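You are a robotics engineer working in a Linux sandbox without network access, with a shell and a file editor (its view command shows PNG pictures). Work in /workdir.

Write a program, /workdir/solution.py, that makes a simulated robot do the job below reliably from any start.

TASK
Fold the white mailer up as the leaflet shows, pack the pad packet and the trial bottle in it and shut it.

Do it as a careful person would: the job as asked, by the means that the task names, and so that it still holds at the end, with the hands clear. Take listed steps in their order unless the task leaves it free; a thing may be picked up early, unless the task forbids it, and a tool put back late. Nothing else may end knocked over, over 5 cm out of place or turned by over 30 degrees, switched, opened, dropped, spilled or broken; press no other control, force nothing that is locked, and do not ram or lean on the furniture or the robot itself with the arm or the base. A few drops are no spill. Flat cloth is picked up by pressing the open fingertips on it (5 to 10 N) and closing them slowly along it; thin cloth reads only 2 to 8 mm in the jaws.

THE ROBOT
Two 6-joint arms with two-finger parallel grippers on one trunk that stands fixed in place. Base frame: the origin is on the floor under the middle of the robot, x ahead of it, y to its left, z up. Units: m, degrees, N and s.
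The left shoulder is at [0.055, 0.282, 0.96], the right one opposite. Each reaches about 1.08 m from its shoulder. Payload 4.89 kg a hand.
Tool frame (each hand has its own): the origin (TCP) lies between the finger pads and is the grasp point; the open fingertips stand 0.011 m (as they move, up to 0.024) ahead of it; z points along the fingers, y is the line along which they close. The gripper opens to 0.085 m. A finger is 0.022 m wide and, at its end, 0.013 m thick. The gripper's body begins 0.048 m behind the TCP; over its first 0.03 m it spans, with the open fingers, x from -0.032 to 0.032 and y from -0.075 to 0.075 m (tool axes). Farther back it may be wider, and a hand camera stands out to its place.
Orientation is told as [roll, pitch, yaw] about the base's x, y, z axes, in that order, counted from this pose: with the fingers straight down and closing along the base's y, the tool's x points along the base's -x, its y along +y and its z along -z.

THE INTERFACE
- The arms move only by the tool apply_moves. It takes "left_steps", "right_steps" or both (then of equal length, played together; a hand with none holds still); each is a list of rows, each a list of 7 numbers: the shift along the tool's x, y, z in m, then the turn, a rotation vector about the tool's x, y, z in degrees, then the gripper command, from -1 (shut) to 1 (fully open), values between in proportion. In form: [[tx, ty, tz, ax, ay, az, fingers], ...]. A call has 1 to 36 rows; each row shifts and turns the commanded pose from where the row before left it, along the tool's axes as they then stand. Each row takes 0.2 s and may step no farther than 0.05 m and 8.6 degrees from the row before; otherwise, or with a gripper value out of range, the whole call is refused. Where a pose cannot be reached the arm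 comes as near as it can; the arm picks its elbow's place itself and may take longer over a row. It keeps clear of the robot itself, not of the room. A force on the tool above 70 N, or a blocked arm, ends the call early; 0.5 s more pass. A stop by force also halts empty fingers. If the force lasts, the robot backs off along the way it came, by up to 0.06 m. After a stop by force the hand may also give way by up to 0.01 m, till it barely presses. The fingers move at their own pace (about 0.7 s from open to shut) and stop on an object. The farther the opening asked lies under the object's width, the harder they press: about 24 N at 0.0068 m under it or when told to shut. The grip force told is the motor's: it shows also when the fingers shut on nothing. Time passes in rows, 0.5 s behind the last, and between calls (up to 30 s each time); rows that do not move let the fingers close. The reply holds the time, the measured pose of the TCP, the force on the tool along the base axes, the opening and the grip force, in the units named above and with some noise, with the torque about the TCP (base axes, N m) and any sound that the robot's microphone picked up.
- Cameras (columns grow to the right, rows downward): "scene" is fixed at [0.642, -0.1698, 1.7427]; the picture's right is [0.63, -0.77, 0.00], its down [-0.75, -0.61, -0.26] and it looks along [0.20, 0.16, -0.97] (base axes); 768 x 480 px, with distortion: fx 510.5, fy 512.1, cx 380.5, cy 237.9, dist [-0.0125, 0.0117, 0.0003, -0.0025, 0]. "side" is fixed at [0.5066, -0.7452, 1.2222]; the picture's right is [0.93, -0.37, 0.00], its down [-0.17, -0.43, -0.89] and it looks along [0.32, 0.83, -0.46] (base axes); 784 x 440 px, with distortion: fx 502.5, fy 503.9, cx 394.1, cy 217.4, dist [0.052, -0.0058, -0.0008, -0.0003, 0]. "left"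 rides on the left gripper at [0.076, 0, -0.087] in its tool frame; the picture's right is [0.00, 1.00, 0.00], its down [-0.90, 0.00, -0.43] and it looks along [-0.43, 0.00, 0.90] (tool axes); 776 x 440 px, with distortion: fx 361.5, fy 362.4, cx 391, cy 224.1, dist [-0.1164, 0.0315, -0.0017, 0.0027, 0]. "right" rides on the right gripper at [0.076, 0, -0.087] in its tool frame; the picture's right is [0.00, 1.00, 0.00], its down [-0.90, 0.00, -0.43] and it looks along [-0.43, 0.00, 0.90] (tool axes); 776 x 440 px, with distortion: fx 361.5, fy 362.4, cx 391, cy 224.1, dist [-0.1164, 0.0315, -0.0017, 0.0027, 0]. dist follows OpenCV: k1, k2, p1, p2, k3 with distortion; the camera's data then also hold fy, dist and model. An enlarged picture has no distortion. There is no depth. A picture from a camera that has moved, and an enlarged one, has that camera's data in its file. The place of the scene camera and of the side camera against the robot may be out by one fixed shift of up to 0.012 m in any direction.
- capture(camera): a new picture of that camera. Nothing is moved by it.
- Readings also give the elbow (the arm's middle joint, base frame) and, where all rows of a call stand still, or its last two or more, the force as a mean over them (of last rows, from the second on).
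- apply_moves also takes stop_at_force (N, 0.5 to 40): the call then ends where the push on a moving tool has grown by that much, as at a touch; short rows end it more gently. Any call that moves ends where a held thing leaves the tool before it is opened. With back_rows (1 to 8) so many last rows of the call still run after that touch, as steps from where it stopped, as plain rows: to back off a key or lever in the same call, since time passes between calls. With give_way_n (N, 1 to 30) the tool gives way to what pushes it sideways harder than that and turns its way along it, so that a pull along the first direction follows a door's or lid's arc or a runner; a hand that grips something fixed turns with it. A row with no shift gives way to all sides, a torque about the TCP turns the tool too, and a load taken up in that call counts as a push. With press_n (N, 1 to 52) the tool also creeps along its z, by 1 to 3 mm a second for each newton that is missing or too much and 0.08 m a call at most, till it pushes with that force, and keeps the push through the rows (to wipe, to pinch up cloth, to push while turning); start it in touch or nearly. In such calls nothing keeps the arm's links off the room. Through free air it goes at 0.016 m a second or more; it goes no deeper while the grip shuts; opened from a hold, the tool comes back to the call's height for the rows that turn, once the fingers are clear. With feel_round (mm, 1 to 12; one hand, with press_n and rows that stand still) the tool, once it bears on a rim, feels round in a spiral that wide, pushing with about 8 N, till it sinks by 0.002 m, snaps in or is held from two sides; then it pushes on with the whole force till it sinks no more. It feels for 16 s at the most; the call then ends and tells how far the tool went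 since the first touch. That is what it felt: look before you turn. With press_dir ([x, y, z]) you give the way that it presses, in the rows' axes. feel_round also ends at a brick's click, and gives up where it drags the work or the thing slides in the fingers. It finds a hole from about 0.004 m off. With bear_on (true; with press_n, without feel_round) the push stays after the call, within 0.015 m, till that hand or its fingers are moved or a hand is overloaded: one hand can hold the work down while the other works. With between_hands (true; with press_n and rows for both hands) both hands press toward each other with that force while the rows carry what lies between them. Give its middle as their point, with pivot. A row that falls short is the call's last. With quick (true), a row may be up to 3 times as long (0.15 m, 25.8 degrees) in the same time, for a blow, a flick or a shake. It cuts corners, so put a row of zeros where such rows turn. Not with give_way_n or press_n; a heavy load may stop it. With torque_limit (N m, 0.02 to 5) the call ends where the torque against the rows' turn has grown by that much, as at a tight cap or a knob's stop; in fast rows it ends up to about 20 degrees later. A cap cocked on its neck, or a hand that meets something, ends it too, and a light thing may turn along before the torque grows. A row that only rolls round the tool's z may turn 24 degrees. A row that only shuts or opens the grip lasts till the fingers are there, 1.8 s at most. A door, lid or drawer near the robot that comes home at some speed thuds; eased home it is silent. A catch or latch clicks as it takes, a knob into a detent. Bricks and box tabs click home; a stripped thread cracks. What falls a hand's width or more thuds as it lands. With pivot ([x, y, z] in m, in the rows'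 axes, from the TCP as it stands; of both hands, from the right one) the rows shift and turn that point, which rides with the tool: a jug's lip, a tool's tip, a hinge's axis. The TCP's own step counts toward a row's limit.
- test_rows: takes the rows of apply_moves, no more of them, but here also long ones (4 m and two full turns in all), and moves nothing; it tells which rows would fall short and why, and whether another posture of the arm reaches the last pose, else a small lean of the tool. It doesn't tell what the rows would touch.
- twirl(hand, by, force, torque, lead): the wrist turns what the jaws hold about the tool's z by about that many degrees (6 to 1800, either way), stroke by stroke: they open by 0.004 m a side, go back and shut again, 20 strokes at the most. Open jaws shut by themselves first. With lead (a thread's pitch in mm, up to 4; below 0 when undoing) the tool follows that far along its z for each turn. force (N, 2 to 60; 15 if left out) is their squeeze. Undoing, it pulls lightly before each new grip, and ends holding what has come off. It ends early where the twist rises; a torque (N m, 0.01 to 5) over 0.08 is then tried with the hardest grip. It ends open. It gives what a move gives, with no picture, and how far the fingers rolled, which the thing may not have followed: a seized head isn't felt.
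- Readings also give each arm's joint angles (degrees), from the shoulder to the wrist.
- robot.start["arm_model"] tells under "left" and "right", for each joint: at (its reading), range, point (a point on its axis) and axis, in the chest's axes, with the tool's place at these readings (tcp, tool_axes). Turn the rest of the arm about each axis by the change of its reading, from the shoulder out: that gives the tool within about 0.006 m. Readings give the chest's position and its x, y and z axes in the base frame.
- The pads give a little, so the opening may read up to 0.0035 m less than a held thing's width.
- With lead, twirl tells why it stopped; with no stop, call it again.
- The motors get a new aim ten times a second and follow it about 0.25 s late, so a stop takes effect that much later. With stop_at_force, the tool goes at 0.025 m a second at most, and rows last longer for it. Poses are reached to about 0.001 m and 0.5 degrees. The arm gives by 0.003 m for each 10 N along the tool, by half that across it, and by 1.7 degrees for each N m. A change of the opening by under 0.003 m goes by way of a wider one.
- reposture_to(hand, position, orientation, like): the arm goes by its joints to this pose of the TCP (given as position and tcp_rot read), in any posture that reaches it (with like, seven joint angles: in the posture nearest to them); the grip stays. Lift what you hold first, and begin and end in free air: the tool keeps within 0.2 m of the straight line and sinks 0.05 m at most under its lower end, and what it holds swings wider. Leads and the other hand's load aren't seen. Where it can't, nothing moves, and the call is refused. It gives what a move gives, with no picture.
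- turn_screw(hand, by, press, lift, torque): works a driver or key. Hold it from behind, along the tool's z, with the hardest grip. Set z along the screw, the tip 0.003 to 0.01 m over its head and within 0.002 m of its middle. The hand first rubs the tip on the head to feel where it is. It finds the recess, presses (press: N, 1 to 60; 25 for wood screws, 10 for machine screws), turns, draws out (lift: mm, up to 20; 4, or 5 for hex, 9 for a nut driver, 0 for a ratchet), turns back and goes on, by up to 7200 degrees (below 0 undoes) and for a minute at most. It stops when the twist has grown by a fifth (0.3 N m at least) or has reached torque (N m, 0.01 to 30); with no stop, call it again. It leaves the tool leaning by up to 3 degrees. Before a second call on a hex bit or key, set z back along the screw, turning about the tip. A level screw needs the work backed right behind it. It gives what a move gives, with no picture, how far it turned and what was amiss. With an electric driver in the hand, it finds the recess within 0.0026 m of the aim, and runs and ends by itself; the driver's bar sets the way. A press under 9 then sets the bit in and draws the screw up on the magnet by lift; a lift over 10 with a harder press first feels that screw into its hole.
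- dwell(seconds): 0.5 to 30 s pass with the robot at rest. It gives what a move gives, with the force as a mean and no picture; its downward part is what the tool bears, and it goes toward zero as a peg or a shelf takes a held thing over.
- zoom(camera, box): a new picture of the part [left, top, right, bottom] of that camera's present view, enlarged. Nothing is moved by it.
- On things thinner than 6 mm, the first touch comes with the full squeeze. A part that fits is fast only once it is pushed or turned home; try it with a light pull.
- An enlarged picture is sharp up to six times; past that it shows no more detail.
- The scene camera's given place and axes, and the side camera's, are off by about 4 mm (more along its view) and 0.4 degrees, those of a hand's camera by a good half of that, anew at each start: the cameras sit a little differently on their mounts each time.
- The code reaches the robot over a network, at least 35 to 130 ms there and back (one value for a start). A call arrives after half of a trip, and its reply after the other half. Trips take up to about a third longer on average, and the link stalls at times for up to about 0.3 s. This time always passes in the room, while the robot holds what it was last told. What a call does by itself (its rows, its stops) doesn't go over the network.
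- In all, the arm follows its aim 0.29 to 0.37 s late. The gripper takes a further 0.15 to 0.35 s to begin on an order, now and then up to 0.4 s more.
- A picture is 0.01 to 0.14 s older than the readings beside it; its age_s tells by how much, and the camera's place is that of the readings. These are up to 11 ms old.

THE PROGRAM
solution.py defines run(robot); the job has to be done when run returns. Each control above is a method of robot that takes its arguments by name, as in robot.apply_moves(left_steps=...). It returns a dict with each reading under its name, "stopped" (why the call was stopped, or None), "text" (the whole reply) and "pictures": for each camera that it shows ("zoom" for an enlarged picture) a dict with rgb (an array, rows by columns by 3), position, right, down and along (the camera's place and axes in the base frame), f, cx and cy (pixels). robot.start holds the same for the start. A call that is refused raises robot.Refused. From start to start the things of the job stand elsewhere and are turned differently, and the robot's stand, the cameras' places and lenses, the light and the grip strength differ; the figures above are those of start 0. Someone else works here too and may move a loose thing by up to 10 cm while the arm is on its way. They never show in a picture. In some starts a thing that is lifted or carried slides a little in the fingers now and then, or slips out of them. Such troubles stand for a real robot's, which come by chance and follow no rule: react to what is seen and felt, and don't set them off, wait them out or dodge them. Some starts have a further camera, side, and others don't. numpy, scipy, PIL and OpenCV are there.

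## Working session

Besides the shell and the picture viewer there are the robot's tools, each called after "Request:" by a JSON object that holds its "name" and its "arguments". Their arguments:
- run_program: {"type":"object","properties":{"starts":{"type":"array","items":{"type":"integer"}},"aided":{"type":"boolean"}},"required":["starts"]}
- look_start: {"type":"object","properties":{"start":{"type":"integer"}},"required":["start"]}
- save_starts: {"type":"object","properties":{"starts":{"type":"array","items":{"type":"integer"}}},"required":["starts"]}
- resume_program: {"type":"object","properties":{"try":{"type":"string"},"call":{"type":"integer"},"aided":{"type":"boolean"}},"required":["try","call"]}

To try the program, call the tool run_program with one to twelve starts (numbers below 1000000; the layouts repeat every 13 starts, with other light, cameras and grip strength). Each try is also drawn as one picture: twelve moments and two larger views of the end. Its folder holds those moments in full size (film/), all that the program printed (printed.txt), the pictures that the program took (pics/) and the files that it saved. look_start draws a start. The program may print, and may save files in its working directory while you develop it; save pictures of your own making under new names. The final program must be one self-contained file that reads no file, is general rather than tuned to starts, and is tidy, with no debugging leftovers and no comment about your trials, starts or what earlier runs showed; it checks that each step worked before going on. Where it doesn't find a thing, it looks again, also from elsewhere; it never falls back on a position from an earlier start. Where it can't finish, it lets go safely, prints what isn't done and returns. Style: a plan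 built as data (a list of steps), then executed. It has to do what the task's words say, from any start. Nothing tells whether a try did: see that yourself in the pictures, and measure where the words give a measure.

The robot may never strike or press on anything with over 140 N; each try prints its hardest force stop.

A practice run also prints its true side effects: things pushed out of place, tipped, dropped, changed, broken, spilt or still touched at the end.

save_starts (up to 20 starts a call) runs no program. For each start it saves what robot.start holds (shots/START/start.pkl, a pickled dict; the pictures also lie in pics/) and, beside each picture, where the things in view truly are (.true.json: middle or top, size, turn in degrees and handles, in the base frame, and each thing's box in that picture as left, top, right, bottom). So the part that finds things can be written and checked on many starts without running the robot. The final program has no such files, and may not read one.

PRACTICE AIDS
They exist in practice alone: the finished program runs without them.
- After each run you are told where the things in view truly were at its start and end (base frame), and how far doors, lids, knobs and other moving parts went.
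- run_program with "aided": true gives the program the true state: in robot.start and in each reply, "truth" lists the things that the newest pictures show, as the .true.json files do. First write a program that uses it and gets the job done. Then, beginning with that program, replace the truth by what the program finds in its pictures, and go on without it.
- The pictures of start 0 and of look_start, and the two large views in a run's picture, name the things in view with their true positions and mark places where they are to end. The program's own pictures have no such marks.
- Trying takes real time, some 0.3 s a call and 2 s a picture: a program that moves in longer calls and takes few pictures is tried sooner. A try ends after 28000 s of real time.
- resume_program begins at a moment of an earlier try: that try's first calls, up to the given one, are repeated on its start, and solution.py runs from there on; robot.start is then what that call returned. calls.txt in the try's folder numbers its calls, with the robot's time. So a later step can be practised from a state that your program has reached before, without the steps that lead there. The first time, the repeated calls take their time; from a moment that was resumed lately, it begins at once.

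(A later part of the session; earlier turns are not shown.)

```bash
cd /workdir && cat src/f_job.py src/g_plan.py
```

```text
# ---------------------------------------------------------------- the job

PLACE_SPREAD = {"x": 12, "y": 12, "yaw": 4}
MOUNT_SPREAD = {(camera, i): (shift if i < 3 else tilt) for i in range(6)
                for camera, shift, tilt in (("scene", 8, 0.4), ("left", 3, 0.25), ("right", 3, 0.25))}
GOOD_FIT = 0.55
GRIP_HEIGHT = 10.5


def require(condition, complaint):
    if not condition:
        raise Trouble(complaint)


class Job:
    """The steps of the job. The state holds what is known of the mailer and the cameras."""

    def __init__(self, robot):
        self.arms = Arms(robot)
        self.state = {"x": 0, "y": 0, "z": TABLE_GUESS, "yaw": 0}
        self.bench = None
        self.goods = {}
        self.packed = {}

    @property
    def box(self):
        return frame_of(self.state)

    # Looking

    def overview(self, x=480):
        """Draw both hands back out of the scene camera's view, and take pictures."""
        room = Frame(x, 0, self.state["z"], -90)
        self.arms.together({hand: [self.aloft(hand), room.pose((s * 420, 0, 320), width=FULL_OPENING)]
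                            for hand, s in SIDE.items()})
        return self.arms.capture("scene", *SIDE)

    def aloft(self, hand, pose=None):
        """A pose (else the hand's own) lifted above all that stands on the table, and kept in reach."""
        pose = pose or self.arms.aim[hand]
        out = from_shoulder(hand, pose.point)
        pose = pose.moved(-unit(out) * max(0, np.linalg.norm(out) - 835))
        return pose.raised(max(0, self.state["z"] + 255 - pose.point[2]))

    def locate(self, pictures, spread, yaws):
        """Update the mailer's place from pictures, searching all over them if it has moved."""
        state, fit = fit_mailer(pictures, self.state, spread)
        for picture in pictures:
            if fit < GOOD_FIT:
                state, fit = fit_mailer(pictures, search_mailer(picture, self.state, yaws), spread, (16, 8, 4, 2))
        if fit >= GOOD_FIT:
            self.state = state
        return fit >= GOOD_FIT

    def look(self, *hands, hinges=()):
        """Find the mailer anew with the scene camera and these hands' cameras; gives the pictures."""
        spread = {**PLACE_SPREAD, **{name: 8 for name in hinges}}
        for v in (0, -70):
            self.arms.together({hand: [watch_pose(self.box if self.state.get("front wall") else self.bench, hand, v)]
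                                for hand in hands})
            pictures = self.arms.capture("scene", *hands)
            if self.locate(pictures, spread, self.state["yaw"] + span(-60, 60, 3)):
                return pictures
        raise Trouble("the mailer is not seen in the shape it should have")

    def survey(self):
        """Find the blank and the table's edge."""
        for x in (480, 600):
            pictures = self.overview(x)
            if self.locate(pictures, {**PLACE_SPREAD, **MOUNT_SPREAD, "z": 10}, span(-180, 177, 3)):
                if self.find_bench(pictures):
                    return
        raise Trouble("the blank or the table's edge is not seen")

    def find_bench(self, pictures):
        """Set the frame in which the blank is to lie, with its front wall out over the table's edge."""
        edge = find_edge(pictures, self.state)
        if edge:
            self.bench = Frame(edge[0] + WORK_DEPTH, 0, self.state["z"], edge[1] - 90)
        return bool(edge)

    def calibrate(self):
        """Feel the table's height, then fit the cameras' mounting errors to several views of the blank."""
        arms = self.arms
        self.look(*SIDE)
        spots = [spot for spot in self.box.point(pressing_spots()) if self.bench.local(spot)[1] > 50 - WORK_DEPTH]
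        spot = min(spots, key=lambda spot: reach_of("left", spot))
        touch = self.bench.pose(self.bench.local(spot), camera=outward("left"))
        arms.move("left", touch.raised(60), touch.raised(12))
        arms.move("left", *[touch.raised(12)] * 12, press_n=4)
        require(arms.force("left")[2] > 2, "the table is not felt under the blank")
        self.state["z"] += (arms.measured("left").point - touch.point)[2] - CARD
        views = [lambda hand: self.bench.pose((SIDE[hand] * 160, 20, 130), width=FULL_OPENING),
                 lambda hand: watch_pose(self.bench, hand, 60),
                 lambda hand: self.bench.pose((SIDE[hand] * 330, -80, 320), width=FULL_OPENING)]
        arms.move("left", touch.raised(130))
        sights = []
        for view in views:
            arms.together({hand: [view(hand)] for hand in SIDE})
            sights.append(arms.capture(*SIDE))
        pictures = arms.capture("scene") + sum(sights, [])
        self.state = {key: value for key, value in self.state.items() if key not in MOUNT_SPREAD}
        require(self.locate(pictures, {**PLACE_SPREAD, **MOUNT_SPREAD}, span(-180, 177, 3)), "the blank is lost")
        require(self.find_bench(sights[1]) or self.find_bench(pictures), "the table's edge is lost")

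    # The things to be packed

    def find(self, name):
        """Look for a thing on the table, from other places too if need be; gives the last pictures."""
        for x in (None, 480, 600):
            pictures = self.overview(x) if x else self.arms.capture("scene")
            for picture in pictures:
                seen = find_goods(picture, self.state)
                if name in seen:
                    self.goods[name] = seen[name]
                    return pictures
        raise Trouble(f"the {name} is not seen")

    def hand_for(self, name):
        return "left" if self.goods[name].origin[1] > self.box.origin[1] else "right"

    def grasp_way(self, name):
        """The fingers' direction for a grasp: straight down, or leaning out where that is too far."""
        out = from_shoulder(self.hand_for(name), self.goods[name].origin)
        lean = np.clip((np.linalg.norm(out) - 880) / 4.5, 0, 30)
        return sin(lean) * unit(out) - cos(lean) * UP

    def pick(self, name):
        """Grasp a thing across its middle and lift it; gives the hand and the pose it grasped in."""
        arms, width = self.arms, GOODS[name][1]
        for _ in range(5):
            hand, thing = self.hand_for(name), self.goods[name]
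            grasp = self.grasp_pose(name)
            arms.move(hand, self.aloft(hand), self.aloft(hand, grasp).opened(FULL_OPENING),
                      grasp.raised(60).opened(FULL_OPENING))
            seen = find_goods(arms.capture(hand)[0], self.state)
            if name not in seen:
                self.overview()
                self.find(name)
                continue
            self.goods[name] = seen[name]
            if np.linalg.norm(seen[name].origin - thing.origin) > 20:
                continue
            grasp = self.grasp_pose(name)
            arms.move(hand, grasp.raised(25).opened(FULL_OPENING))
            if not arms.move(hand, grasp.opened(FULL_OPENING), step=8, stop_at_force=8):
                arms.grip(hand, 0)
                arms.move(hand, grasp.raised(25).opened(0))
                if abs(arms.width(hand) - width) < 5:
                    return hand, grasp
                arms.move(hand, grasp.opened(0), step=8, stop_at_force=8)
                arms.grip(hand, FULL_OPENING)
        raise Trouble(f"the {name} is not grasped")

    def grasp_pose(self, name):
        thing = self.goods[name]
        camera = min((1, 0, 0), (-1, 0, 0), key=lambda end: thing.way(*end)[0])
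        return thing.pose(UP * GRIP_HEIGHT, self.grasp_way(name) @ thing.axes, camera, GOODS[name][1])

    def set_down(self, hand, name, pose):
        """Lower the held thing to the pose and let go. If it meets something early, keep hold and tell."""
        arms = self.arms
        arms.move(hand, pose.raised(14).opened(0), step=20)
        arms.move(hand, pose.raised(-1).opened(0), step=4, stop_at_force=5)
        arms.grip(hand, GOODS[name][1] + 6)
        arms.move(hand, arms.aim[hand].raised(110))

    def in_the_way(self, name):
        place = self.goods[name].origin
        return (abs(self.bench.local(place)[0]) < 340 or self.grasp_way(name)[2] > -1
                or np.linalg.norm(place - self.box.point(BALANCE_POINT)) < 320)

    def put_aside(self, name):
        """Move a thing to a free spot at the side if it is in the way of the blank or hard to reach."""
        for _ in range(3):
            pictures = self.overview()
            self.find(name)
            if not self.in_the_way(name):
                return
            spot = self.free_spot(name, pictures)
            hand, grasp = self.pick(name)
            thing = self.goods[name]
            spot = Frame(*spot, thing.yaw + wrap(2 * (self.bench.yaw + 90 - thing.yaw)) / 2)
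            pose = Pose(spot.point(thing.local(grasp.point)), spot.axes @ thing.axes.T @ grasp.axes, 0)
            self.arms.move(hand, grasp.raised(35).opened(0), pose.raised(35), step=30)
            self.set_down(hand, name, pose)
        raise Trouble(f"the {name} is still in the way")

    def free_spot(self, name, pictures):
        """The nearest spot of bare table on the thing's side that is out of the way and easy to reach."""
        hand, place = self.hand_for(name), self.goods[name].origin
        bare = np.max([picture.from_above(picture.brown, self.state["z"], self.state) for picture in pictures], 0)
        cv2.circle(bare, tuple(int(i) for i in (place[:2] - MAP_CORNER)[::-1] / MAP_CELL), 70 // MAP_CELL, 1, -1)
        room = cv2.distanceTransform((cv2.medianBlur(bare, 5) > 0.5).astype(np.uint8), cv2.DIST_L2, 5) * MAP_CELL
        spots = [self.bench.point((SIDE[hand] * u, v, 0)) for u in range(380, 520, 20) for v in range(40, 260, 20)]
        spots = [spot for spot in spots if room[tuple(((spot[:2] - MAP_CORNER) / MAP_CELL).astype(int))] > 75
                 and reach_of(hand, spot) < 860 and np.linalg.norm(spot - self.box.point(BALANCE_POINT)) > 345]
        require(spots, f"there is no free spot for the {name}")
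        return min(spots, key=lambda spot: np.linalg.norm(spot - place))

    def pack(self, name):
        """Lay a thing lengthwise from front to back in its half of the open box."""
        arms, width = self.arms, GOODS[name][1]
        self.look(*SIDE, hinges=["back wall"])
        self.find(name)
        hand, grasp = self.pick(name)
        s = -sum(self.packed.values()) or SIDE[hand]
        pose = self.box.pose((s * (61 - width / 2), 3, CARD + GRIP_HEIGHT + width / 2 * sin(9)),
                             (s * sin(9), 0, -cos(9)), width=width).opened(0)
        beside = pose.moved(self.box.way(SIDE[hand] * 190, 0, 0))
        arms.move(hand, grasp.raised(40).opened(0), beside.raised(85), pose.raised(85), step=30)
        require(abs(arms.width(hand) - width) < 5, f"the {name} has slipped out")
        self.set_down(hand, name, pose)
        arms.move(hand, beside.raised(130))
        self.packed[name] = s

    # The blank

    def align(self):
        """Drag the blank until it lies square, with its front wall out over the table's edge."""
        arms, bench = self.arms, self.bench
        for _ in range(12):
            self.look(*SIDE)
            u, v, _ = bench.local(self.box.origin)
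            if abs(u) < 25 and abs(v) < 6 and abs(wrap(self.box.yaw - bench.yaw)) < 2.5:
                return
            paths = plan_drag(self.box, bench, [thing.origin for thing in self.goods.values()])
            require(paths, "the blank lies where it can't be dragged")
            line = paths[1] - paths[0]
            poses = {hand: [bench.pose((tip.real, tip.imag, -4), camera=vec(way.real, way.imag, 0) * SIDE[hand])
                            for tip, way in zip(path, line)] for hand, path in zip(SIDE, paths)}
            arms.together({hand: [poses[hand][0].raised(60), poses[hand][0].raised(10)] for hand in SIDE})
            arms.together({hand: poses[hand][:1] for hand in SIDE}, step=4)
            arms.together(poses, step=30)
            arms.together({hand: [poses[hand][-1].raised(60)] for hand in SIDE})
        raise Trouble("the blank does not come to lie square")

    def pinch_front_wall(self):
        """The right hand takes the flat front wall where it sticks out over the edge."""
        arms = self.arms
        for _ in range(3):
            self.align()
            pinch = front_wall_pose(self.box, "right", elevation=20).opened(56)
            ready = pinch.moved(self.box.way(0, -60, 0))
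            arms.move("right", ready.raised(100), ready)
            arms.move("right", pinch, step=20)
            if 0.8 < arms.grip("right", 0) < 4:
                return
            arms.grip("right", 56)
            arms.move("right", ready, ready.raised(100))
        raise Trouble("the front wall is not grasped")

    def raise_walls(self):
        """Roll the base over onto the pinned lid and back. That creases the back wall, which then
        stands by itself, and leaves the front wall upright in the right hand."""
        arms, box = self.arms, self.box
        pin = box.pose((-62, 195, 3), (0.6, 0.12, -1), outward("left"), offset=(6, 0, -5))
        arms.move("left", pin.raised(60), pin.raised(8))
        arms.move("left", pin, step=4)
        over = [front_wall_pose(box, "right", roll, min(88, 20 + 0.75 * roll)) for roll in span(0, 135, 5.5)]
        arms.move("right", *over[:21])
        arms.move("left", pin.raised(30), pin.moved(box.way(-220, -40, 85)))
        arms.move("right", *over[21:], *[front_wall_pose(box, "right", roll, 88) for roll in span(135, 147, 2)])
        arms.wait(3)
        arms.move("right", *[front_wall_pose(box, "right", roll, np.interp(roll, (0, 70, 120), (90, 50, 88)))
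                             for roll in span(147, 0, 5)])
        arms.wait(0.6)
        arms.move("right", arms.aim["right"].raised(np.clip((arms.force("right")[2] - 1) / 3.4, 0, 4)))
        self.check_pinch("right")
        self.state.update({"front wall": 90, "back wall": 68})
        self.look("left", hinges=["back wall"])
        require(self.state["back wall"] > 50, "the back wall does not stand")

    def check_pinch(self, hand):
        require(0.8 < self.arms.width(hand) < 4, "the front wall has slipped out of the fingers")

    def stays_folded(self, hand, folded, sprung):
        """Look whether hinges stand as folded rather than as sprung back."""
        self.state.update(folded)
        pictures = self.look(hand, hinges=["back wall"])
        return paper_share(pictures, self.state, sprung) < 0.5

    def fold_back_ear(self, hand):
        """Sweep the ear far round, so that it springs back to square; then nudge the lid upright."""
        arms, s = self.arms, SIDE[hand]
        for _ in range(2):
            box = self.box
            behind = back_ear_pose(box, hand, 0).moved(box.way(0, 28, 0))
            beside = behind.moved(box.way(s * 40, 0, 0))
            arms.move(hand, beside.moved(box.way(s * 50, -40, 160)), beside.raised(100), beside, behind)
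            arms.move(hand, *[back_ear_pose(box, hand, angle) for angle in span(0, 163, 10)], step=15)
            arms.move(hand, *[back_ear_pose(box, hand, angle) for angle in span(163, 70, 12)],
                      back_ear_pose(box, hand, 70).backed(60), step=20)
            arms.move(hand, standing_lid_pose(box, hand, 100, 185))
            if self.state["back wall"] < 80:
                arms.move(hand, standing_lid_pose(box, hand, 60, 185), standing_lid_pose(box, hand, 60, 120))
                arms.move(hand, standing_lid_pose(box, hand, 97, 120), step=15)
                arms.move(hand, standing_lid_pose(box, hand, 70, 120), standing_lid_pose(box, hand, 70, 185))
            if self.stays_folded(hand, {f"{hand} back ear": 84, "back wall": 85}, {f"{hand} back ear": 10}):
                return
        raise Trouble(f"the {hand} back ear does not stay folded")

    def fold_front_ear(self, hand):
        """Sweep the ear far round, so that it springs back to square."""
        arms = self.arms
        for _ in range(2):
            box = self.box
            arms.move(hand, front_ear_pose(box, hand, -20).raised(110),
                      *[front_ear_pose(box, hand, angle) for angle in span(-20, 163, 12)])
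            arms.move(hand, *[front_ear_pose(box, hand, angle) for angle in span(163, 110, 12)],
                      front_ear_pose(box, hand, 110).raised(90), step=20)
            arms.move(hand, arms.aim[hand].moved(box.way(SIDE[hand] * 110, 0, 40)))
            if self.stays_folded(hand, {f"{hand} front ear": 85}, {f"{hand} front ear": 10}):
                return
        raise Trouble(f"the {hand} front ear does not stay folded")

    def slide_box(self, hand, depth):
        """The hand that holds the front wall slides the box until its middle is that far from the edge."""
        shift = self.bench.way(0, depth - WORK_DEPTH - self.bench.local(self.box.origin)[1], 0)
        self.arms.move(hand, self.arms.aim[hand].moved(shift), step=6)
        self.check_pinch(hand)
        self.state["x"] += shift[0]
        self.state["y"] += shift[1]

    def fold_side(self, hand):
        """Lift a side panel from under its corner, fold it over the ears and press its tabs home."""
        arms, box = self.arms, self.box

        def finger(*values):
            return inner_finger_pose(box, hand, *values)

        under = finger(245, -24, 48, 0, -47, 0.45)
        arms.move(hand, under.raised(150), under.raised(45))
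        require(not arms.move(hand, under, step=6, stop_at_force=8), "the table's edge is in the way")
        arms.move(hand, finger(202, -24, 48, 0, -47, 0.45), step=20)
        arms.move(hand, finger(200, -10, 48, 0, -46, 0.45), finger(198, 16, 48, 0, -43, 0.3),
                  finger(194, 38, 48, 0, -28, 0.1), finger(182, 58, 45, 0), step=8)
        arms.move(hand, *[finger(178 - 0.6 * w, 62 + 0.55 * w, 45 + w / 5.6, w) for w in span(0, 56, 7)], step=12)
        arms.move(hand, finger(115, 103, 55, 56), finger(85, 104, 55, 56),
                  outer_finger_pose(box, hand, 50, 55, 56), step=8)
        arms.move(hand, *[astride_pose(box, hand, *values)
                          for values in ((56, 80, 48), (56, 63, 30), (58, 50, 12), (62, 42, 0))], step=5, bend=5)
        arms.move(hand, outer_finger_pose(box, hand, 42, 0, 30), outer_finger_pose(box, hand, 13, 0, 30), step=8)
        arms.heard = ""
        squeeze = outer_finger_pose(box, hand, 13, 0, RIDGE).opened(3)
        arms.move(hand, *[outer_finger_pose(box, hand, 13, 0, w) for w in (24, 20, 16, 13, 10)], *[squeeze] * 3)
        arms.move(hand, squeeze.raised(-16), step=2)
        locked = "click" in arms.heard
        loose = squeeze.raised(-8)
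        arms.move(hand, *[loose.opened(10)] * 3, *[loose.opened(24)] * 2, loose.opened(24).raised(80))
        arms.move(hand, arms.aim[hand].moved(box.way(SIDE[hand] * 110, 0, 40)))
        require(locked, f"the {hand} side wall's tabs did not click home")
        walls = [f"{hand} {name}" for name in ("outer wall", "wall top", "inner wall", "front ear", "back ear")]
        require(self.stays_folded(hand, dict.fromkeys(walls, 90), dict(zip(walls, (50, 30, 40)))),
                f"the {hand} side wall has sprung open")

    def hand_over(self, giver):
        """The other hand takes over the front wall."""
        arms, taker = self.arms, OTHER[giver]
        pinch = front_wall_pose(self.box, taker, u=48).opened(30)
        arms.move(taker, pinch.backed(90).moved(self.box.way(SIDE[taker] * 80, 0, 40)), pinch.backed(70))
        arms.move(taker, pinch, step=20)
        arms.grip(taker, 0)
        self.check_pinch(taker)
        self.let_go(giver)
        self.look(giver, hinges=["back wall"])

    def let_go(self, hand):
        """Open a pinch on a wall and draw the hand up and out to the side."""
        arms = self.arms
        arms.grip(hand, 30)
        clear = arms.aim[hand].backed(70)
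        arms.move(hand, clear, clear.moved(self.box.way(SIDE[hand] * 120, 0, 60)))

    # The lid

    def take_lid(self):
        """While the left hand holds the box, the right one folds its wing flat and pinches it to the lid."""
        arms = self.arms
        self.look(*SIDE, hinges=["back wall"])
        box, lid = self.box, Lid(self.box, LID_OPEN)
        hold = box.pose((-83, -22, 36), (0, sin(30), -cos(30)), width=RIDGE).opened(30)
        arms.move("left", hold.backed(60).moved(box.way(-100, -20, 70)), hold.backed(60))
        arms.move("left", hold, step=20)
        require(4 < arms.grip("left", 2) < 10, "the left side wall is not grasped")
        sweep = [lid.wing_pose("right", fold, 36, 62) for fold in (*span(-25, 115, 10), *span(115, 55, 12))]
        arms.move("right", sweep[0].backed(90))
        arms.move("right", *sweep, sweep[-1].backed(60), step=20)
        arms.move("right", lid.pinch_pose("right", 36, 125, 90, 6))
        arms.move("right", lid.pinch_pose("right", 36, 70, 62, 3), lid.pinch_pose("right", 36), step=10)
        arms.move("right", *[lid.pinch_pose("right", width) for width in (30, 24, 18, 13, 9, 5.5)])
        require(3 < arms.grip("right", 0) < 8, "the lid and its right wing are not grasped")
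        self.let_go("left")

    def lower_lid(self, first, last, left_pose):
        """The right hand lowers the lid while the left hand keeps its pose on it."""
        lids = [Lid(self.box, angle) for angle in span(first, last, 3)]
        self.arms.together({"right": [lid.pinch_pose("right").opened(0) for lid in lids],
                            "left": [left_pose(lid) for lid in lids]})
        require(3 < self.arms.width("right") < 8, "the lid has slipped out of the fingers")

    def tuck_wings(self):
        """Hold the left wing folded in until the lowered lid has both wings inside the side walls."""
        arms, lid = self.arms, Lid(self.box, LID_OPEN)
        sweep = [lid.wing_pose("left", fold) for fold in span(-25, 100, 10)]
        arms.move("left", sweep[0].backed(70))
        arms.move("left", *sweep, step=20)
        self.lower_lid(LID_OPEN, LID_HALFWAY, lambda lid: lid.wing_pose("left", 100))
        held = arms.aim["left"]
        arms.move("left", held.backed(7), held.backed(14), held.backed(20), held.backed(80))

    def tuck_flap(self):
        """Hold the flap folded under until the lowered lid has it inside the front wall."""
        arms, lid = self.arms, Lid(self.box, LID_HALFWAY)
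        sweep = [lid.flap_pose("left", fold) for fold in span(-15, 120, 8)]
        arms.move("left", sweep[0].moved(self.box.way(-130, 0, 60)), sweep[0].raised(50))
        arms.move("left", *sweep, step=15)
        self.lower_lid(LID_HALFWAY, LID_AJAR, lambda lid: lid.flap_pose("left", 120))
        free = Lid(self.box, LID_AJAR).flap_pose("left", 85)
        arms.move("left", free, free.raised(60), step=12)

    def press_lid(self):
        """The left hand takes the lid over from the right one and presses it down."""
        arms, box, lid = self.arms, self.box, Lid(self.box, LID_AJAR)
        arms.move("left", lid.press_pose("left").raised(25))
        arms.move("left", lid.press_pose("left"), step=6)
        loose = lid.pinch_pose("right", 11, gap=1.5)
        arms.move("right", *[loose] * 3, loose.backed(50), step=6)
        arms.move("right", loose.backed(120))
        arms.move("left", *[Lid(box, angle).press_pose("left") for angle in span(LID_AJAR, -3, 3)], stop_at_force=12)
        arms.move("left", arms.aim["left"].raised(100))
        self.state.update({"lid": 95, "flap": 85, "left wing": 90, "right wing": 90})
        self.look(*SIDE, hinges=["back wall", "lid"])

    def square_up(self):
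        """Press the front and the back wall toward each other, which seats the lid."""
        arms, box = self.arms, self.box

        def finger(hand, v):
            s = SIDE[hand]
            return box.pose((0, s * v, 52), (-s * 0.5, 0, -1), (0, s, 0))

        arms.together({hand: [finger(hand, 85).backed(170), finger(hand, 85).raised(70), finger(hand, 85)]
                       for hand in SIDE})
        arms.together({"left": [finger("left", 65.5)], "right": [finger("right", 72)]}, step=4)
        arms.move("right", finger("right", 62), step=2)
        arms.together({hand: [finger(hand, 85), finger(hand, 85).backed(200)] for hand in SIDE})
        self.state.update({"back wall": 90, "lid": 90, "flap": 90})
        self.look(*SIDE, hinges=["back wall", "lid"])

    def withdraw(self):
        self.overview()


# ---------------------------------------------------------------- the plan

PLAN = [
    ("find the blank and the table's edge", Job.survey),
    ("calibrate the cameras", Job.calibrate),
    *[(f"put the {name} out of the way", Job.put_aside, name) for name in GOODS],
    ("lay the blank ready and grasp its front wall", Job.pinch_front_wall),
    ("raise the front and back walls", Job.raise_walls),
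    ("fold the left back ear in", Job.fold_back_ear, "left"),
    ("fold the left front ear in", Job.fold_front_ear, "left"),
    ("draw the box to the table's edge", Job.slide_box, "right", 19),
    ("fold and lock the left side wall", Job.fold_side, "left"),
    ("change hands", Job.hand_over, "right"),
    ("fold the right back ear in", Job.fold_back_ear, "right"),
    ("fold the right front ear in", Job.fold_front_ear, "right"),
    ("fold and lock the right side wall", Job.fold_side, "right"),
    ("slide the box onto the table", Job.slide_box, "left", 95),
    ("let go of the box", Job.let_go, "left"),
    *[(f"pack the {name}", Job.pack, name) for name in GOODS],
    ("take hold of the lid", Job.take_lid),
    ("tuck the wings in", Job.tuck_wings),
    ("tuck the flap in", Job.tuck_flap),
    ("press the lid shut", Job.press_lid),
    ("square the box up", Job.square_up),
    ("take the hands away", Job.withdraw),
]


def run(robot):
    job = Job(robot)
    for number, (task, step, *arguments) in enumerate(PLAN):
        try:
            step(job, *arguments)
        except (Trouble, robot.Refused) as trouble:
            print(f"Could not {task}: {trouble}.")
            print("Not done:", "; ".join(entry[0] for entry in PLAN[number:]))
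            return
    print("The mailer is folded, packed and shut.")
```

```bash
cd /workdir && cat harness.py ex.py
```

```text
# dev harness, appended to the program in dev builds
import sys as _sys, time as _time, pickle as _pk, glob as _glob, os as _os, traceback as _tb
_sys.path.insert(0,'/workdir')
np.set_printoptions(suppress=True,precision=1,legacy='1.25')
_SH={'left':'L','right':'R','front':'F','back':'B','outer':'o','inner':'i','wall':'w','top':'t','ear':'e','lid':'lid','wing':'wg','tuck':'tuck','flap':''}
class _Spy:
    def __init__(s,r): s.r=r; s.start=r.start; s.Refused=r.Refused; s.T={}; s.n=0; s.t=r.start['t']
    def __getattr__(s,k):
        def f(**kw):
            r=getattr(s.r,k)(**kw); s.n+=1; s.t=r.get('t',s.t)
            tr=r.get('truth') or []
            if isinstance(tr,dict): tr=tr['things']
            if k=='capture':
                for t in tr: s.T[t['name']]=t
            if r.get('stopped'): print('   stop',s.n,r['stopped'][:110])
            if r.get('heard'): print('   heard',s.n,r['heard'])
            for q in r:
                if 'reach' in q: print('   ',q,r[q])
            if k=='apply_moves' and not r.get('stopped') and 'press_n' not in kw:
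                F=[np.array(r[h+'_ft_force']) for h in SIDE]
                if max(map(np.linalg.norm,F))>14: print('   force',s.n,*F)
            return r
        return f
def _angles(T):
    return ' '.join(''.join(_SH[w] for w in n.split()[2:])+'=%.0f'%T[n]['now'] for n in sorted(T) if abs(T[n].get('now',0))>1.5)
def run(robot,stop=globals().get('STOP',99)):
    from dev import Kin
    spy=_Spy(robot); job=Job(spy); first=0; g=globals()
    st=_pk.load(open('/workdir/shots/0/start.pkl','rb')); kin={h:Kin(st,h) for h in SIDE}
    key=lambda r:np.r_[r['left_position'],r['right_position'],r['t']/3000]
    if robot.start['t']>0:
        S=[_pk.load(open(f,'rb')) for f in sorted(_glob.glob('/workdir/states2/*.pkl'),key=_os.path.getmtime)[::-1]]
        k,first,d,aim,n=min(S,key=lambda s:round(np.linalg.norm(s[0]-key(robot.start))/0.0002))
        print('resume at',first,np.linalg.norm(k-key(robot.start)))
        first=[p[0] for p in PLAN].index(first); spy.n=n
        job.__dict__.update({a:_load(b) for a,b in d.items()}); job.arms.aim={h:Pose(*p) for h,p in aim.items()}; job.arms.aim_weight=dict.fromkeys(SIDE,5)
    send=Arms.send
    def checked(self,paths,options):
        for h,p in paths.items():
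            q=np.delete(self.reading[h+'_joint angles'],2)
            for j,b in enumerate(p):
                q,e=kin[h].ik(b.point/1000,b.axes,q)
                pts=kin[h].fk(q)[2][3:]; edge=(job.bench.origin[0]-64)/1000 if job.bench else .59
                c=np.hypot(np.maximum(0,edge-pts[:,0]),np.maximum(0,pts[:,2]-0.74)).min()
                if c<0.08: raise RuntimeError('WRIST LOW %s row %d c=%.3f'%(h,j,c))
                if e>0.004: raise RuntimeError('UNREACH %s row %d %s %s e=%.3f'%(h,j,b.point,q,e))
        return send(self,paths,options)
    Arms.send=checked
    fm,ps,fg=fit_mailer,paper_share,find_goods
    def fit(pics,state,spread,*a):
        s,q=fm(pics,state,spread,*a); m=spy.T.get('white mailer'); F=frame_of(s)
        err=(np.r_[-F.local(np.array(m['centre'])*1000)[:2],wrap(s['yaw']-m['yaw'])],'tilt',m['tilt']) if m else ''
        print('   fit #%d q=%.2f'%(spy.n,q),np.array([s[k] for k in('x','y','z','yaw')]),{k:round(s[k]) for k in spread if k in PANELS},'err',*err,'|',_angles(spy.T)); 
        return s,q
    def share(*a): r=ps(*a); print('   share %.2f'%r,a[2]); return r
    def goods(p,s):
        r=fg(p,s)
        for n,f in r.items():
            t=spy.T.get(n)
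            print('   saw',p.camera,n,f.origin[:2],*((((f.origin-np.array(t['centre'])*1000)@turn(UP,t['yaw']))[:2],round(wrap(2*(f.yaw-t['yaw']))/2,1)) if t else ()))
        return r
    g.update(fit_mailer=fit,paper_share=share,find_goods=goods)
    t0=_time.time()
    for i,(task,step,*args) in list(enumerate(PLAN))[first:stop]:
        job.arms.wait(0.5); r=job.arms.reading
        _pk.dump((key(r),task,{a:_save(b) for a,b in job.__dict__.items() if a!='arms'},{h:tuple(p) for h,p in job.arms.aim.items()},spy.n),open('/workdir/states2/%d_%d_%f.pkl'%(i,spy.n,_time.time()),'wb'))
        print('== %d %s  call %d t=%.0f real=%.0f'%(i,task,spy.n,spy.t,_time.time()-t0),'drift',*[job.box.local(job.box.origin+job.arms.measured(h).point-job.arms.aim[h].point) for h in SIDE],'w %.1f %.1f'%(job.arms.width('left'),job.arms.width('right')))
        try: step(job,*args)
        except Exception as e:
            print('FAILED',repr(e),[(f.name,f.line[:70]) for f in _tb.extract_tb(e.__traceback__)[1:4]])
            for c in('scene','left','right'): spy.capture(camera=c)
            print(_angles(spy.T)); return
    print('END',_angles(spy.T),{n:job.box.local(np.array(spy.T[n]['centre'])*1000) for n in GOODS if n in spy.T})
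def _save(b):
    if isinstance(b,Frame): return ('F',*b.origin,b.yaw)
    if isinstance(b,dict): return {k:_save(v) for k,v in b.items()}
    return b
def _load(b):
    if isinstance(b,tuple) and b and b[0]=='F': return Frame(*b[1:])
    if isinstance(b,dict): return {k:_load(v) for k,v in b.items()}
    return b
from dev import *
cs=lambda d:np.cos(np.radians(d))
sn=lambda d:np.sin(np.radians(d))
SG={'left':-1,'right':1}
def span(a,b,d=8): return np.linspace(a,b,int(np.ceil(abs(b-a)/d))+1)
class Fr:
    def __init__(s,o,M): s.o=o; s.M=M
    def W(s,*p): return s.o+s.M@A(*p)/1000
    def L(s,p): return s.M.T@(np.array(p)-s.o)*1000
    def P(s,tip,z=(0,0,-1),x=(0,-1,0),w=0,off=(0,0,0)):
        "pose with fingertip point (+off in tool axes, mm) at tip; x = camera side; w mm"
        z=A(*z)/np.linalg.norm(z); R=s.M@Rzy(z,np.cross(z,x)); w=w/1000
        return [s.W(*tip)-R@(A(0,0,tipz(w))+A(*off)/1000),R,w]
def up(p,d): return [p[0]+A(0,0,d/1000),p[1],p[2]]
def back(p,d): return [p[0]-p[1][:,2]*d/1000,p[1],p[2]]
def wid(p,w): return [p[0],p[1],w/1000]
def both(g,L,R,**kw):
    k={x:kw.pop(x) for x in('step','ang') if x in kw}
    return g.play(left=g.path('left',*L,**k),right=g.path('right',*R,**k),**kw)
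def see(g,tag,cam=None,at=(0,0,40),half=0.16,**kw):
    if type(g.r).__name__=='Sim':
        g.look(tag=tag); g.r.report(); g.r.snap(tag,at=tuple(A(*at)/1000+A(0,0,0.03)),**kw)
    else:
        cam=cam or g.mem.get('cam','side'); F=g.mem['F']; zoom(g,cam if cam in g.cams else 'scene',F.W(*at),half,tag)
    print('      F',*[np.round(g.mem['F'].M.T@g.F(h)).astype(int) for h in SG],'w',g.last['left_width'],g.last['right_width'])
def frame(g):
    g.mem['F']=F=Fr(*g.frame()); return F
def pull(g,edge,v_edge=-40):
    F=frame(g); T=Fr(A(edge-v_edge/1000,F.o[1],0.74),Rz(-90))
    st=[F.P((s*175,75,0),x=(s,0,0),off=(0,0,0)) for s in(-1,1)]
    en=[T.P((s*175,50.4+6.5,0),x=(s,0,0)) for s in(-1,1)]
    both(g,[up(st[0],80),up(st[0],4)],[up(st[1],80),up(st[1],4)])
    both(g,[up(st[0],-2.5)],[up(st[1],-2.5)],step=0.003)
    both(g,[up(en[0],-2.5)],[up(en[1],-2.5)],step=0.012)
    both(g,[up(T.P((-175,65,0),x=(-1,0,0)),8),up(en[0],150)],[up(T.P((175,65,0),x=(1,0,0)),8),up(en[1],150)])
    g.mem['F']=T
def wallgrip(F,h,th,el,w=0,u=52,r=30,lean=20):
    "pinch on the front wall: base rolled by th about the back hinge, tool at elevation el"
    H=A(SG[h]*u,53.5-107*cs(th),0.75+107*sn(th)); d=A(0,-cs(el),sn(el))
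    p=F.P(H+r*d,-d*cs(lean)-A(SG[h]*sn(lean),0,0),(SG[h],0,0),0); p[2]=w/1000; return p
def roll(g,top=147,hold_s=(30,30)):
    F=frame(g)
    p=wallgrip(F,'right',0,20,56); q=[p[0]+F.M@A(0,-0.06,0),p[1],p[2]]
    hold=F.P((-62,195,0),(0.2,0,-1),(-1,0,0))
    both(g,[up(hold,60)],[up(q,100),q])
    g.go('right',p,step=0.02); g.go('right',wid(p,0)); see(g,'pinched',az=-20)
    g.go('left',up(hold,5),up(hold,-2),step=0.02)
    el=lambda th:min(88,20+th*0.75)
    g.go('right',*[wallgrip(F,'right',t,el(t)) for t in span(0,110,6)])
    g.go('left',up(hold,30),F.P((-280,195,80),(0.2,0,-1),(-1,0,0)))
    g.go('right',*[wallgrip(F,'right',t,el(t)) for t in span(110,135,6)])
    for a,b in((135,top),):
        g.go('right',*[wallgrip(F,'right',t,el(t)) for t in span(a,b,2)]); see(g,'top',az=-10,at=(0,80,60))
    for t in hold_s: g.r.dwell(seconds=t); see(g,'held',at=(0,80,60))
    g.go('right',*[wallgrip(F,'right',t,np.interp(t,[0,70,120],[90,50,88])) for t in span(top,70,5)])
    g.go('right',*[wallgrip(F,'right',t,np.interp(t,[0,70,120],[90,50,90])) for t in span(70,0,6)]); see(g,'down',az=-10)
    g.take(g.r.dwell(seconds=0.6)); f=g.F('right')[2]; print('down force',f)
    g.go('right',up(g.cmd['right'],max(0,f-1)/3.4))

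def front_ear(g,h,top=163):
    F=g.mem['F']; s=SG[h]
    def P(e,z=22,r=33):
        d=A(s*cs(e),sn(e),0); n=A(s*sn(e),-cs(e),0)
        return F.P(A(s*83.4,-53.5,z)+r*d+n*(0.75+11*abs(n[1])+13*abs(n[0])),(-s*0.15,0,-1),(0,-1,0))
    g.to(h,up(P(-20),110),P(-20))
    g.go(h,*[P(e) for e in span(-20,top,12)]); see(g,'f ear',az=90+s*130,el=40)
    g.go(h,*[P(e) for e in span(top,110,12)],up(P(110),90),step=0.02)
def back_ear(g,h,top=163,nudge=True):
    F=g.mem['F']; s=SG[h]
    def P(e):
        k=lambda *v:np.interp(e,[0,60,100,160],v)
        d=A(s*cs(e),-sn(e),0); n=A(s*sn(e),cs(e),0); t=k(0,25,70,90)
        return F.P(A(s*83.4,53.5,k(16,14,10,7))+k(40,38,35,33)*d+n*k(14,14,13,12),(-s*k(.85,.8,.45,.2),k(0,.05,.25,.36),-1),(s*cs(t),-sn(t),0))
    a=P(0); a[0]=a[0]+F.M@A(0,0.028,0); b=[a[0]+F.M@A(s*0.04,0,0),a[1],0]
    g.to(h,up(b,100),b,a); see(g,'b ear0',az=90+s*130,el=40)
    g.go(h,*[P(e) for e in span(0,90,10)],step=0.015); see(g,'b ear90',az=90+s*130,el=40)
    g.go(h,*[P(e) for e in span(90,top,10)]); see(g,'b ear',az=90+s*130,el=40)
    g.go(h,*[P(e) for e in span(top,70,12)],back(P(70),60),step=0.02)
    if not nudge: return
    n=lambda t,u=120:F.P((s*u,53.5+125*cs(t)+9,125*sn(t)),(-s*1.2,-0.1,-1),(s,0,0))
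    g.go(h,n(100,185),n(60,185),n(60)); g.go(h,n(97),step=0.015); g.go(h,n(70),n(70,185)); see(g,'nudged',az=90+s*130,el=40)
def turned(p,c,axis,deg):
    Q=rot(axis,deg); return [c+Q@(p[0]-c),Q@p[1],p[2]]
def shift(g,h,du,dv):
    F=g.mem['F']; d=F.M@A(du,dv,0)/1000; p=g.cmd[h]; g.go(h,(p[0]+d,),step=0.006); g.mem['F']=Fr(F.o+d,F.M)
def sideP(F,s):
    def P(a,z,t,w,v=-4,f=0):
        "inner face of the inner finger's tip at (a,z), tool leaning outward by t"
        y=A(s*cs(t),0,-sn(t)); return F.P(A(s*a,v,z)+y*w/2,(-s*sn(t),f,-cs(t)),(0,-1,0),w)
    O=lambda a,z,t,w:P(a-w*cs(t),z+w*sn(t),t,w)
    return P,O
def side1(g,h):
    F=g.mem['F']; s=SG[h]; V=lambda t:see(g,t,az=-90,el=15,at=(s*80,0,40),half=0.12); P,O=sideP(F,s)
    a=P(245,-24,48,0,-47,.45)
    g.to(h,up(a,150),up(a,45)); assert not g.go(h,a,step=0.006,stop_at_force=8)['stopped']
    g.go(h,P(202,-24,48,0,-47,.45),step=0.02)
    g.go(h,P(200,-10,48,0,-46,.45),P(198,16,48,0,-43,.3),P(194,38,48,0,-28,.1),P(182,58,45,0),step=0.008)
    g.go(h,*[P(178-w*0.6,62+w*0.55,45+w/5.6,w) for w in span(0,56,7)],step=0.012)
    g.go(h,P(115,103,55,56),P(85,104,55,56),O(86,50,55,56),step=0.008); V('caught')
def side2(g,h):
    F=g.mem['F']; s=SG[h]; P,O=sideP(F,s)
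    def V(t): g.look([h],t); print('     ',np.round(F.M.T@g.F(h)),g.last[h+'_width'],g.last[h+'_grasp_force'],np.round(F.L(g.meas(h)[0]),1))
    def I(a,z,t): w=(86-a)/cs(t); return P(a,z,t,w)
    I=lambda a,z,t:P(a,z,t,(86.3-a)/cs(t))
    g.go(h,I(56,80,48),I(56,63,30),step=0.005,ang=5); V('flat')
    g.go(h,I(58,50,12),I(62,42,0),step=0.005,ang=5); V('down')
    g.go(h,O(86.3,42,0,30),O(86.3,13,0,30),step=0.008); V('low')
    g.go(h,*[O(86.3,13,0,w) for w in(24,20,16,13,10)],*[wid(O(86.3,13,0,6.4),3)]*3); V('closed')
    g.go(h,wid(O(86.3,-3,0,6.4),3),step=0.002); V('slid')
    c=O(86.3,5,0,6.4)
    g.go(h,wid(c,10),wid(c,10),wid(c,10),wid(c,24),wid(c,24),up(wid(c,24),80)); V('let go')
    c=P(81,66,0,0,-10); g.go(h,up(c,15),up(c,15),up(c,15)); g.go(h,up(c,-5),step=0.003); V('pressed'); g.go(h,up(c,60)); V('done')
def swap(g,a,b):
    F=g.mem['F']; p=wallgrip(F,b,0,90,30,u=48)
    g.to(b,back(p,70)); g.go(b,p,step=0.02); g.go(b,wid(p,0)); see(g,'both')
    c=wid(g.cmd[a],30); g.go(a,c); g.go(a,back(c,70),[c[0]+F.M@A(SG[a]*0.12,0,0.12)]); see(g,'swapped')
def pack(g,h,name,u,v,wd):
    F=g.mem['F']; s=SG[h]; t=g.T[name]; I=Fr(A(*t['centre'][:2],0.74),Rz(t['yaw'])); zt=t['size'][2]*1000-9
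    x=min(((1,0,0),(-1,0,0)),key=lambda x:(I.M@A(*x))[0])
    p=I.P((0,0,zt),x=x,w=wd); o=wid(p,80)
    g.to(h,up(o,130)); g.go(h,o,step=0.02); g.go(h,wid(p,0)); g.go(h,up(wid(p,0),130)); print('held',g.last[h+'_width'],g.F(h))
    q=wid(F.P((u,v,1.5+zt+wd/2*sn(9)),(s*sn(9),0,-cs(9)),(0,-1,0),wd),0)
    g.to(h,[q[0]+F.M@A(s*0.22,-0.01,0.115),q[1]],up(q,115)); g.go(h,up(q,15),step=0.02); r=g.go(h,q,step=0.005,stop_at_force=6); print(r['stopped']); see(g,'in')
    c=wid(g.cmd[h],wd+6); g.go(h,c,c); g.go(h,up(c,120),[c[0]+F.M@A(s*0.2,-0.05,0.16)]); g.look(['scene']); print(name,F.L(g.T[name]['centre']),g.T[name]['yaw'])
class Lid:
    def __init__(l,F,beta,b=84):
        l.F=F; l.H=A(0,53.5+63.9*cs(b),0.75+63.9*sn(b)); l.d=A(0,-cs(beta),sn(beta)); l.n=A(0,-sn(beta),-cs(beta)); l.beta=beta
    def at(l,u,s,n=0): return l.H+A(u,0,0)+s*l.d+n*l.n
def clamp(g,h):
    F=g.mem['F']; s=SG[h]; L=Lid(F,95)
    p=F.P(L.at(s*64,70),-A(s*cs(35),0,0)-sn(35)*L.d,L.d,0)
    g.to(h,back(wid(p,50),110)); g.go(h,wid(p,50),step=0.02); g.go(h,p); see(g,'clamp',at=(0,40,120))
def flap(g,h,top=135):
    F=g.mem['F']; s=SG[h]; L=Lid(F,95)
    def P(c):
        e=95-c; d=A(0,-cs(e),sn(e)); n=A(0,sn(e),cs(e))
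        return F.P(L.at(s*20,104.8)+35*d+5.75*n+A(0,6*np.clip(n[1]*4,-1,1),-5),(-s*0.2,0.15,-1),(0,-1,0))
    g.to(h,up(P(-25),70)); g.go(h,P(-25),*[P(c) for c in span(-25,top,10)],step=0.02); see(g,'flap',at=(0,40,120))
    g.go(h,*[P(c) for c in span(top,60,12)],up(P(60),40),[P(60)[0]+F.M@A(s*0.2,0,0.06)])
def wingP(F,h,a,beta=95,b=84,d=36,s_=62):
    s=SG[h]; L=Lid(F,beta,b); e=A(s*cs(a),0,0)+sn(a)*L.n; n=A(s*sn(a),0,0)-cs(a)*L.n
    return F.P(L.at(s*77.5,s_)+d*e+n*(0.75+np.interp(a,[0,45,90,130],[13,7,2,5]))+A(0,0,-6),(-s*cs(20),0,-sn(20)),(0,0,1))
def wing(g,h,top=125):
    F=g.mem['F']; a=wingP(F,h,-25)
    g.to(h,back(a,70)); g.go(h,a,*[wingP(F,h,x) for x in span(-25,top,10)],step=0.02); see(g,'wing',at=(0,40,120))
    g.go(h,*[wingP(F,h,x) for x in span(top,55,12)],back(wingP(F,h,55),60))
def hold(g,h):
    F=g.mem['F']; s=SG[h]; p=F.P((s*83,-22,36),(0,sn(30),-cs(30)),(0,-1,0),6.4)
    g.go(h,[g.cmd[h][0]+F.M@A(s*0.03,-0.06,0)]); g.to(h,back(wid(p,30),60)); g.go(h,wid(p,30),step=0.02); g.go(h,wid(p,2),wid(p,2),wid(p,2)); see(g,'hold',at=(0,40,120))
def release(g,h,w,d):
    c=wid(g.cmd[h],w); g.go(h,c,c,c,back(c,d))
def cgrip(F,h,beta,u=65,s_=68,w=36,gap=0,phi=20,psi=15):
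    s=SG[h]; L=Lid(F,beta,np.interp(beta,[55,95],[89,84])); U=A(s,0,0)
    y=sn(psi)*U+cs(psi)*L.n; z=cs(phi)*(sn(psi)*L.n-cs(psi)*U)-sn(phi)*L.d
    return F.P(L.at(s*u,s_,-1-gap)+y*w/2,z,L.d,w)
def wings_in(g,low=45):
    F=g.mem['F']; V=lambda t:see(g,t,cam='scene',at=(0,20,100))
    g.go('left',[g.cmd['left'][0]+F.M@A(-0.09,0,0)])
    for h in SG: g.to(h,cgrip(F,h,95,125,gap=6))
    both(g,*[[cgrip(F,h,95,gap=4)] for h in SG],step=0.01); V('wings')
    both(g,*[[cgrip(F,h,b) for b in span(92,68,4)] for h in SG]); V('68')
    both(g,*[[cgrip(F,h,b) for b in span(68,low,3)] for h in SG]); V('low')
    g.go('left',cgrip(F,'left',low,85),cgrip(F,'left',low,150),step=0.01); g.look(['left','scene'],'free')
def ridgeP(F,h,beta,c,b=88,r=30,extra=0):
    L=Lid(F,beta,b); R=L.at(SG[h]*10,104.8); e=beta-c; f=A(0,-cs(e),sn(e)); z=f-L.d; z/=np.linalg.norm(z)
    return F.P(R+r*(f-L.d)/2,z,(SG[h],0,0),r*np.linalg.norm(f+L.d)+1.5+extra)
def tuck(g,h='left',o='right',b0=45):
    F=g.mem['F']; a=ridgeP(F,h,b0,72,extra=20); V=lambda t:see(g,t,at=(0,0,70))
    g.to(h,up(g.cmd[h],60),back(a,70)); g.go(h,a,step=0.02); V('ridge')
    g.go(h,ridgeP(F,h,b0,72))
    g.go(o,cgrip(F,o,b0,85),cgrip(F,o,b0,150),step=0.01)
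    p=lambda v,z:F.P((SG[o]*55,v,z),(-SG[o],-0.25,-1),(SG[o],0,0))
    g.to(o,[g.cmd[o][0]+F.M@A(0,0.11,0)],p(100,60),p(80,20)); g.go(o,p(63,20),step=0.005); V('backed')
    g.go(h,*[ridgeP(F,h,b0,c) for c in span(72,115,5)]); V('V')
    g.go(h,*[ridgeP(F,h,b,115) for b in span(b0,33,3)]); V('33')
    g.go(h,*[ridgeP(F,h,b,115) for b in span(33,24,3)]); V('24')
    g.go(o,p(90,20),p(100,60),back(p(100,60),150)); V('24')
    g.mark('V')
    release(g,h,55,60); V('entered')
    P=lambda b:F.P(Lid(F,b,88).at(0,85,-1),(0,0,-1),(SG[h],0,0))
    g.to(h,up(P(45),15)); r=g.go(h,*[P(b) for b in span(45,-3,3)],stop_at_force=12); print(r['stopped']); V('pressed')
    g.go(h,up(g.cmd[h],100)); V('shut'); g.r.dwell(seconds=10); V('10s')
def lidP(F,h,beta,w,u=56,s_=55,gap=0,phi=35,psi=7):
    return cgrip(F,h,beta,u,s_,w,gap-0.25,phi,psi)
def grab_lid(g,h):
    F=g.mem['F']; V=lambda t:see(g,t,cam='scene',at=(0,20,100))
    g.to(h,lidP(F,h,95,36,125,90,6)); g.go(h,lidP(F,h,95,36,70,62,3),lidP(F,h,95,36),step=0.01); V('deep')
    g.go(h,*[lidP(F,h,95,w) for w in(30,24,18,13,9,6)])
    g.go(h,*[wid(lidP(F,h,95,5.5),0)]*3); V('pinch')
def flapP(F,h,beta,c,r=27):
    L=Lid(F,beta,np.interp(beta,[55,95],[89,84])); e=beta-c; d=A(0,-cs(e),sn(e)); n=A(0,sn(e),cs(e))
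    return F.P(L.at(SG[h]*5,104.8)+r*d+5.75*n,(0,sn(30),-cs(30)),(0,-1,0),off=(-6,0,-5))
def shut(g,h='right',o='left'):
    F=g.mem['F']; V=lambda t:see(g,t,cam='scene',at=(0,0,80))
    R=lambda b:wid(lidP(F,h,b,5.5),0); W=lambda a,b=95:wingP(F,o,a,b,np.interp(b,[55,95],[89,84]),30,72)
    g.to(o,back(W(-25),70)); g.go(o,*[W(a) for a in span(-25,100,10)],step=0.02); V('wing')
    for bs in(span(95,68,4),span(68,45,3)):
        g.play(**{h:[R(b) for b in bs],o:[W(100,b) for b in bs]}); V('b%d'%bs[-1])
    g.go(o,back(W(100,45),20),step=0.005); g.go(o,back(W(100,45),80)); V('wing free'); g.mark('45')
    a=flapP(F,o,45,40)
    g.to(o,[a[0]+F.M@A(SG[o]*0.12,0,0.04),a[1]],up(a,40)); g.go(o,*[flapP(F,o,45,c) for c in span(40,120,6)],step=0.015); V('flap')
    bs=span(45,27,2); g.play(**{h:[R(b) for b in bs],o:[flapP(F,o,b,120) for b in bs]}); V('27'); see(g,'27',at=(0,0,70))
    g.go(o,flapP(F,o,27,85),up(flapP(F,o,27,85),60),step=0.01); V('flap free'); g.mark('27')
    P=lambda b:F.P(Lid(F,b,89).at(SG[o]*5,85,-0.75)+A(0,-6,0)*0,(0,0,-1),(0,-1,0),off=(-6,0,-5)); P=lambda b:F.P(Lid(F,b,89).at(SG[o]*5,85,-5.75),(0,0,-1),(0,-1,0),off=(6,0,-5))
    g.to(o,up(P(27),25)); g.go(o,P(27),step=0.005)
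    c=lidP(F,h,27,11,gap=1.5); g.go(h,c,c,c); g.go(h,back(c,50),step=0.006); g.go(h,back(c,120)); V('let go')
    r=g.go(o,*[P(b) for b in span(27,-3,3)],stop_at_force=12); print(r['stopped']); V('pressed')
    g.go(o,up(g.cmd[o],100)); V('shut'); g.r.dwell(seconds=10); V('10s'); see(g,'end',at=(0,0,60))
```

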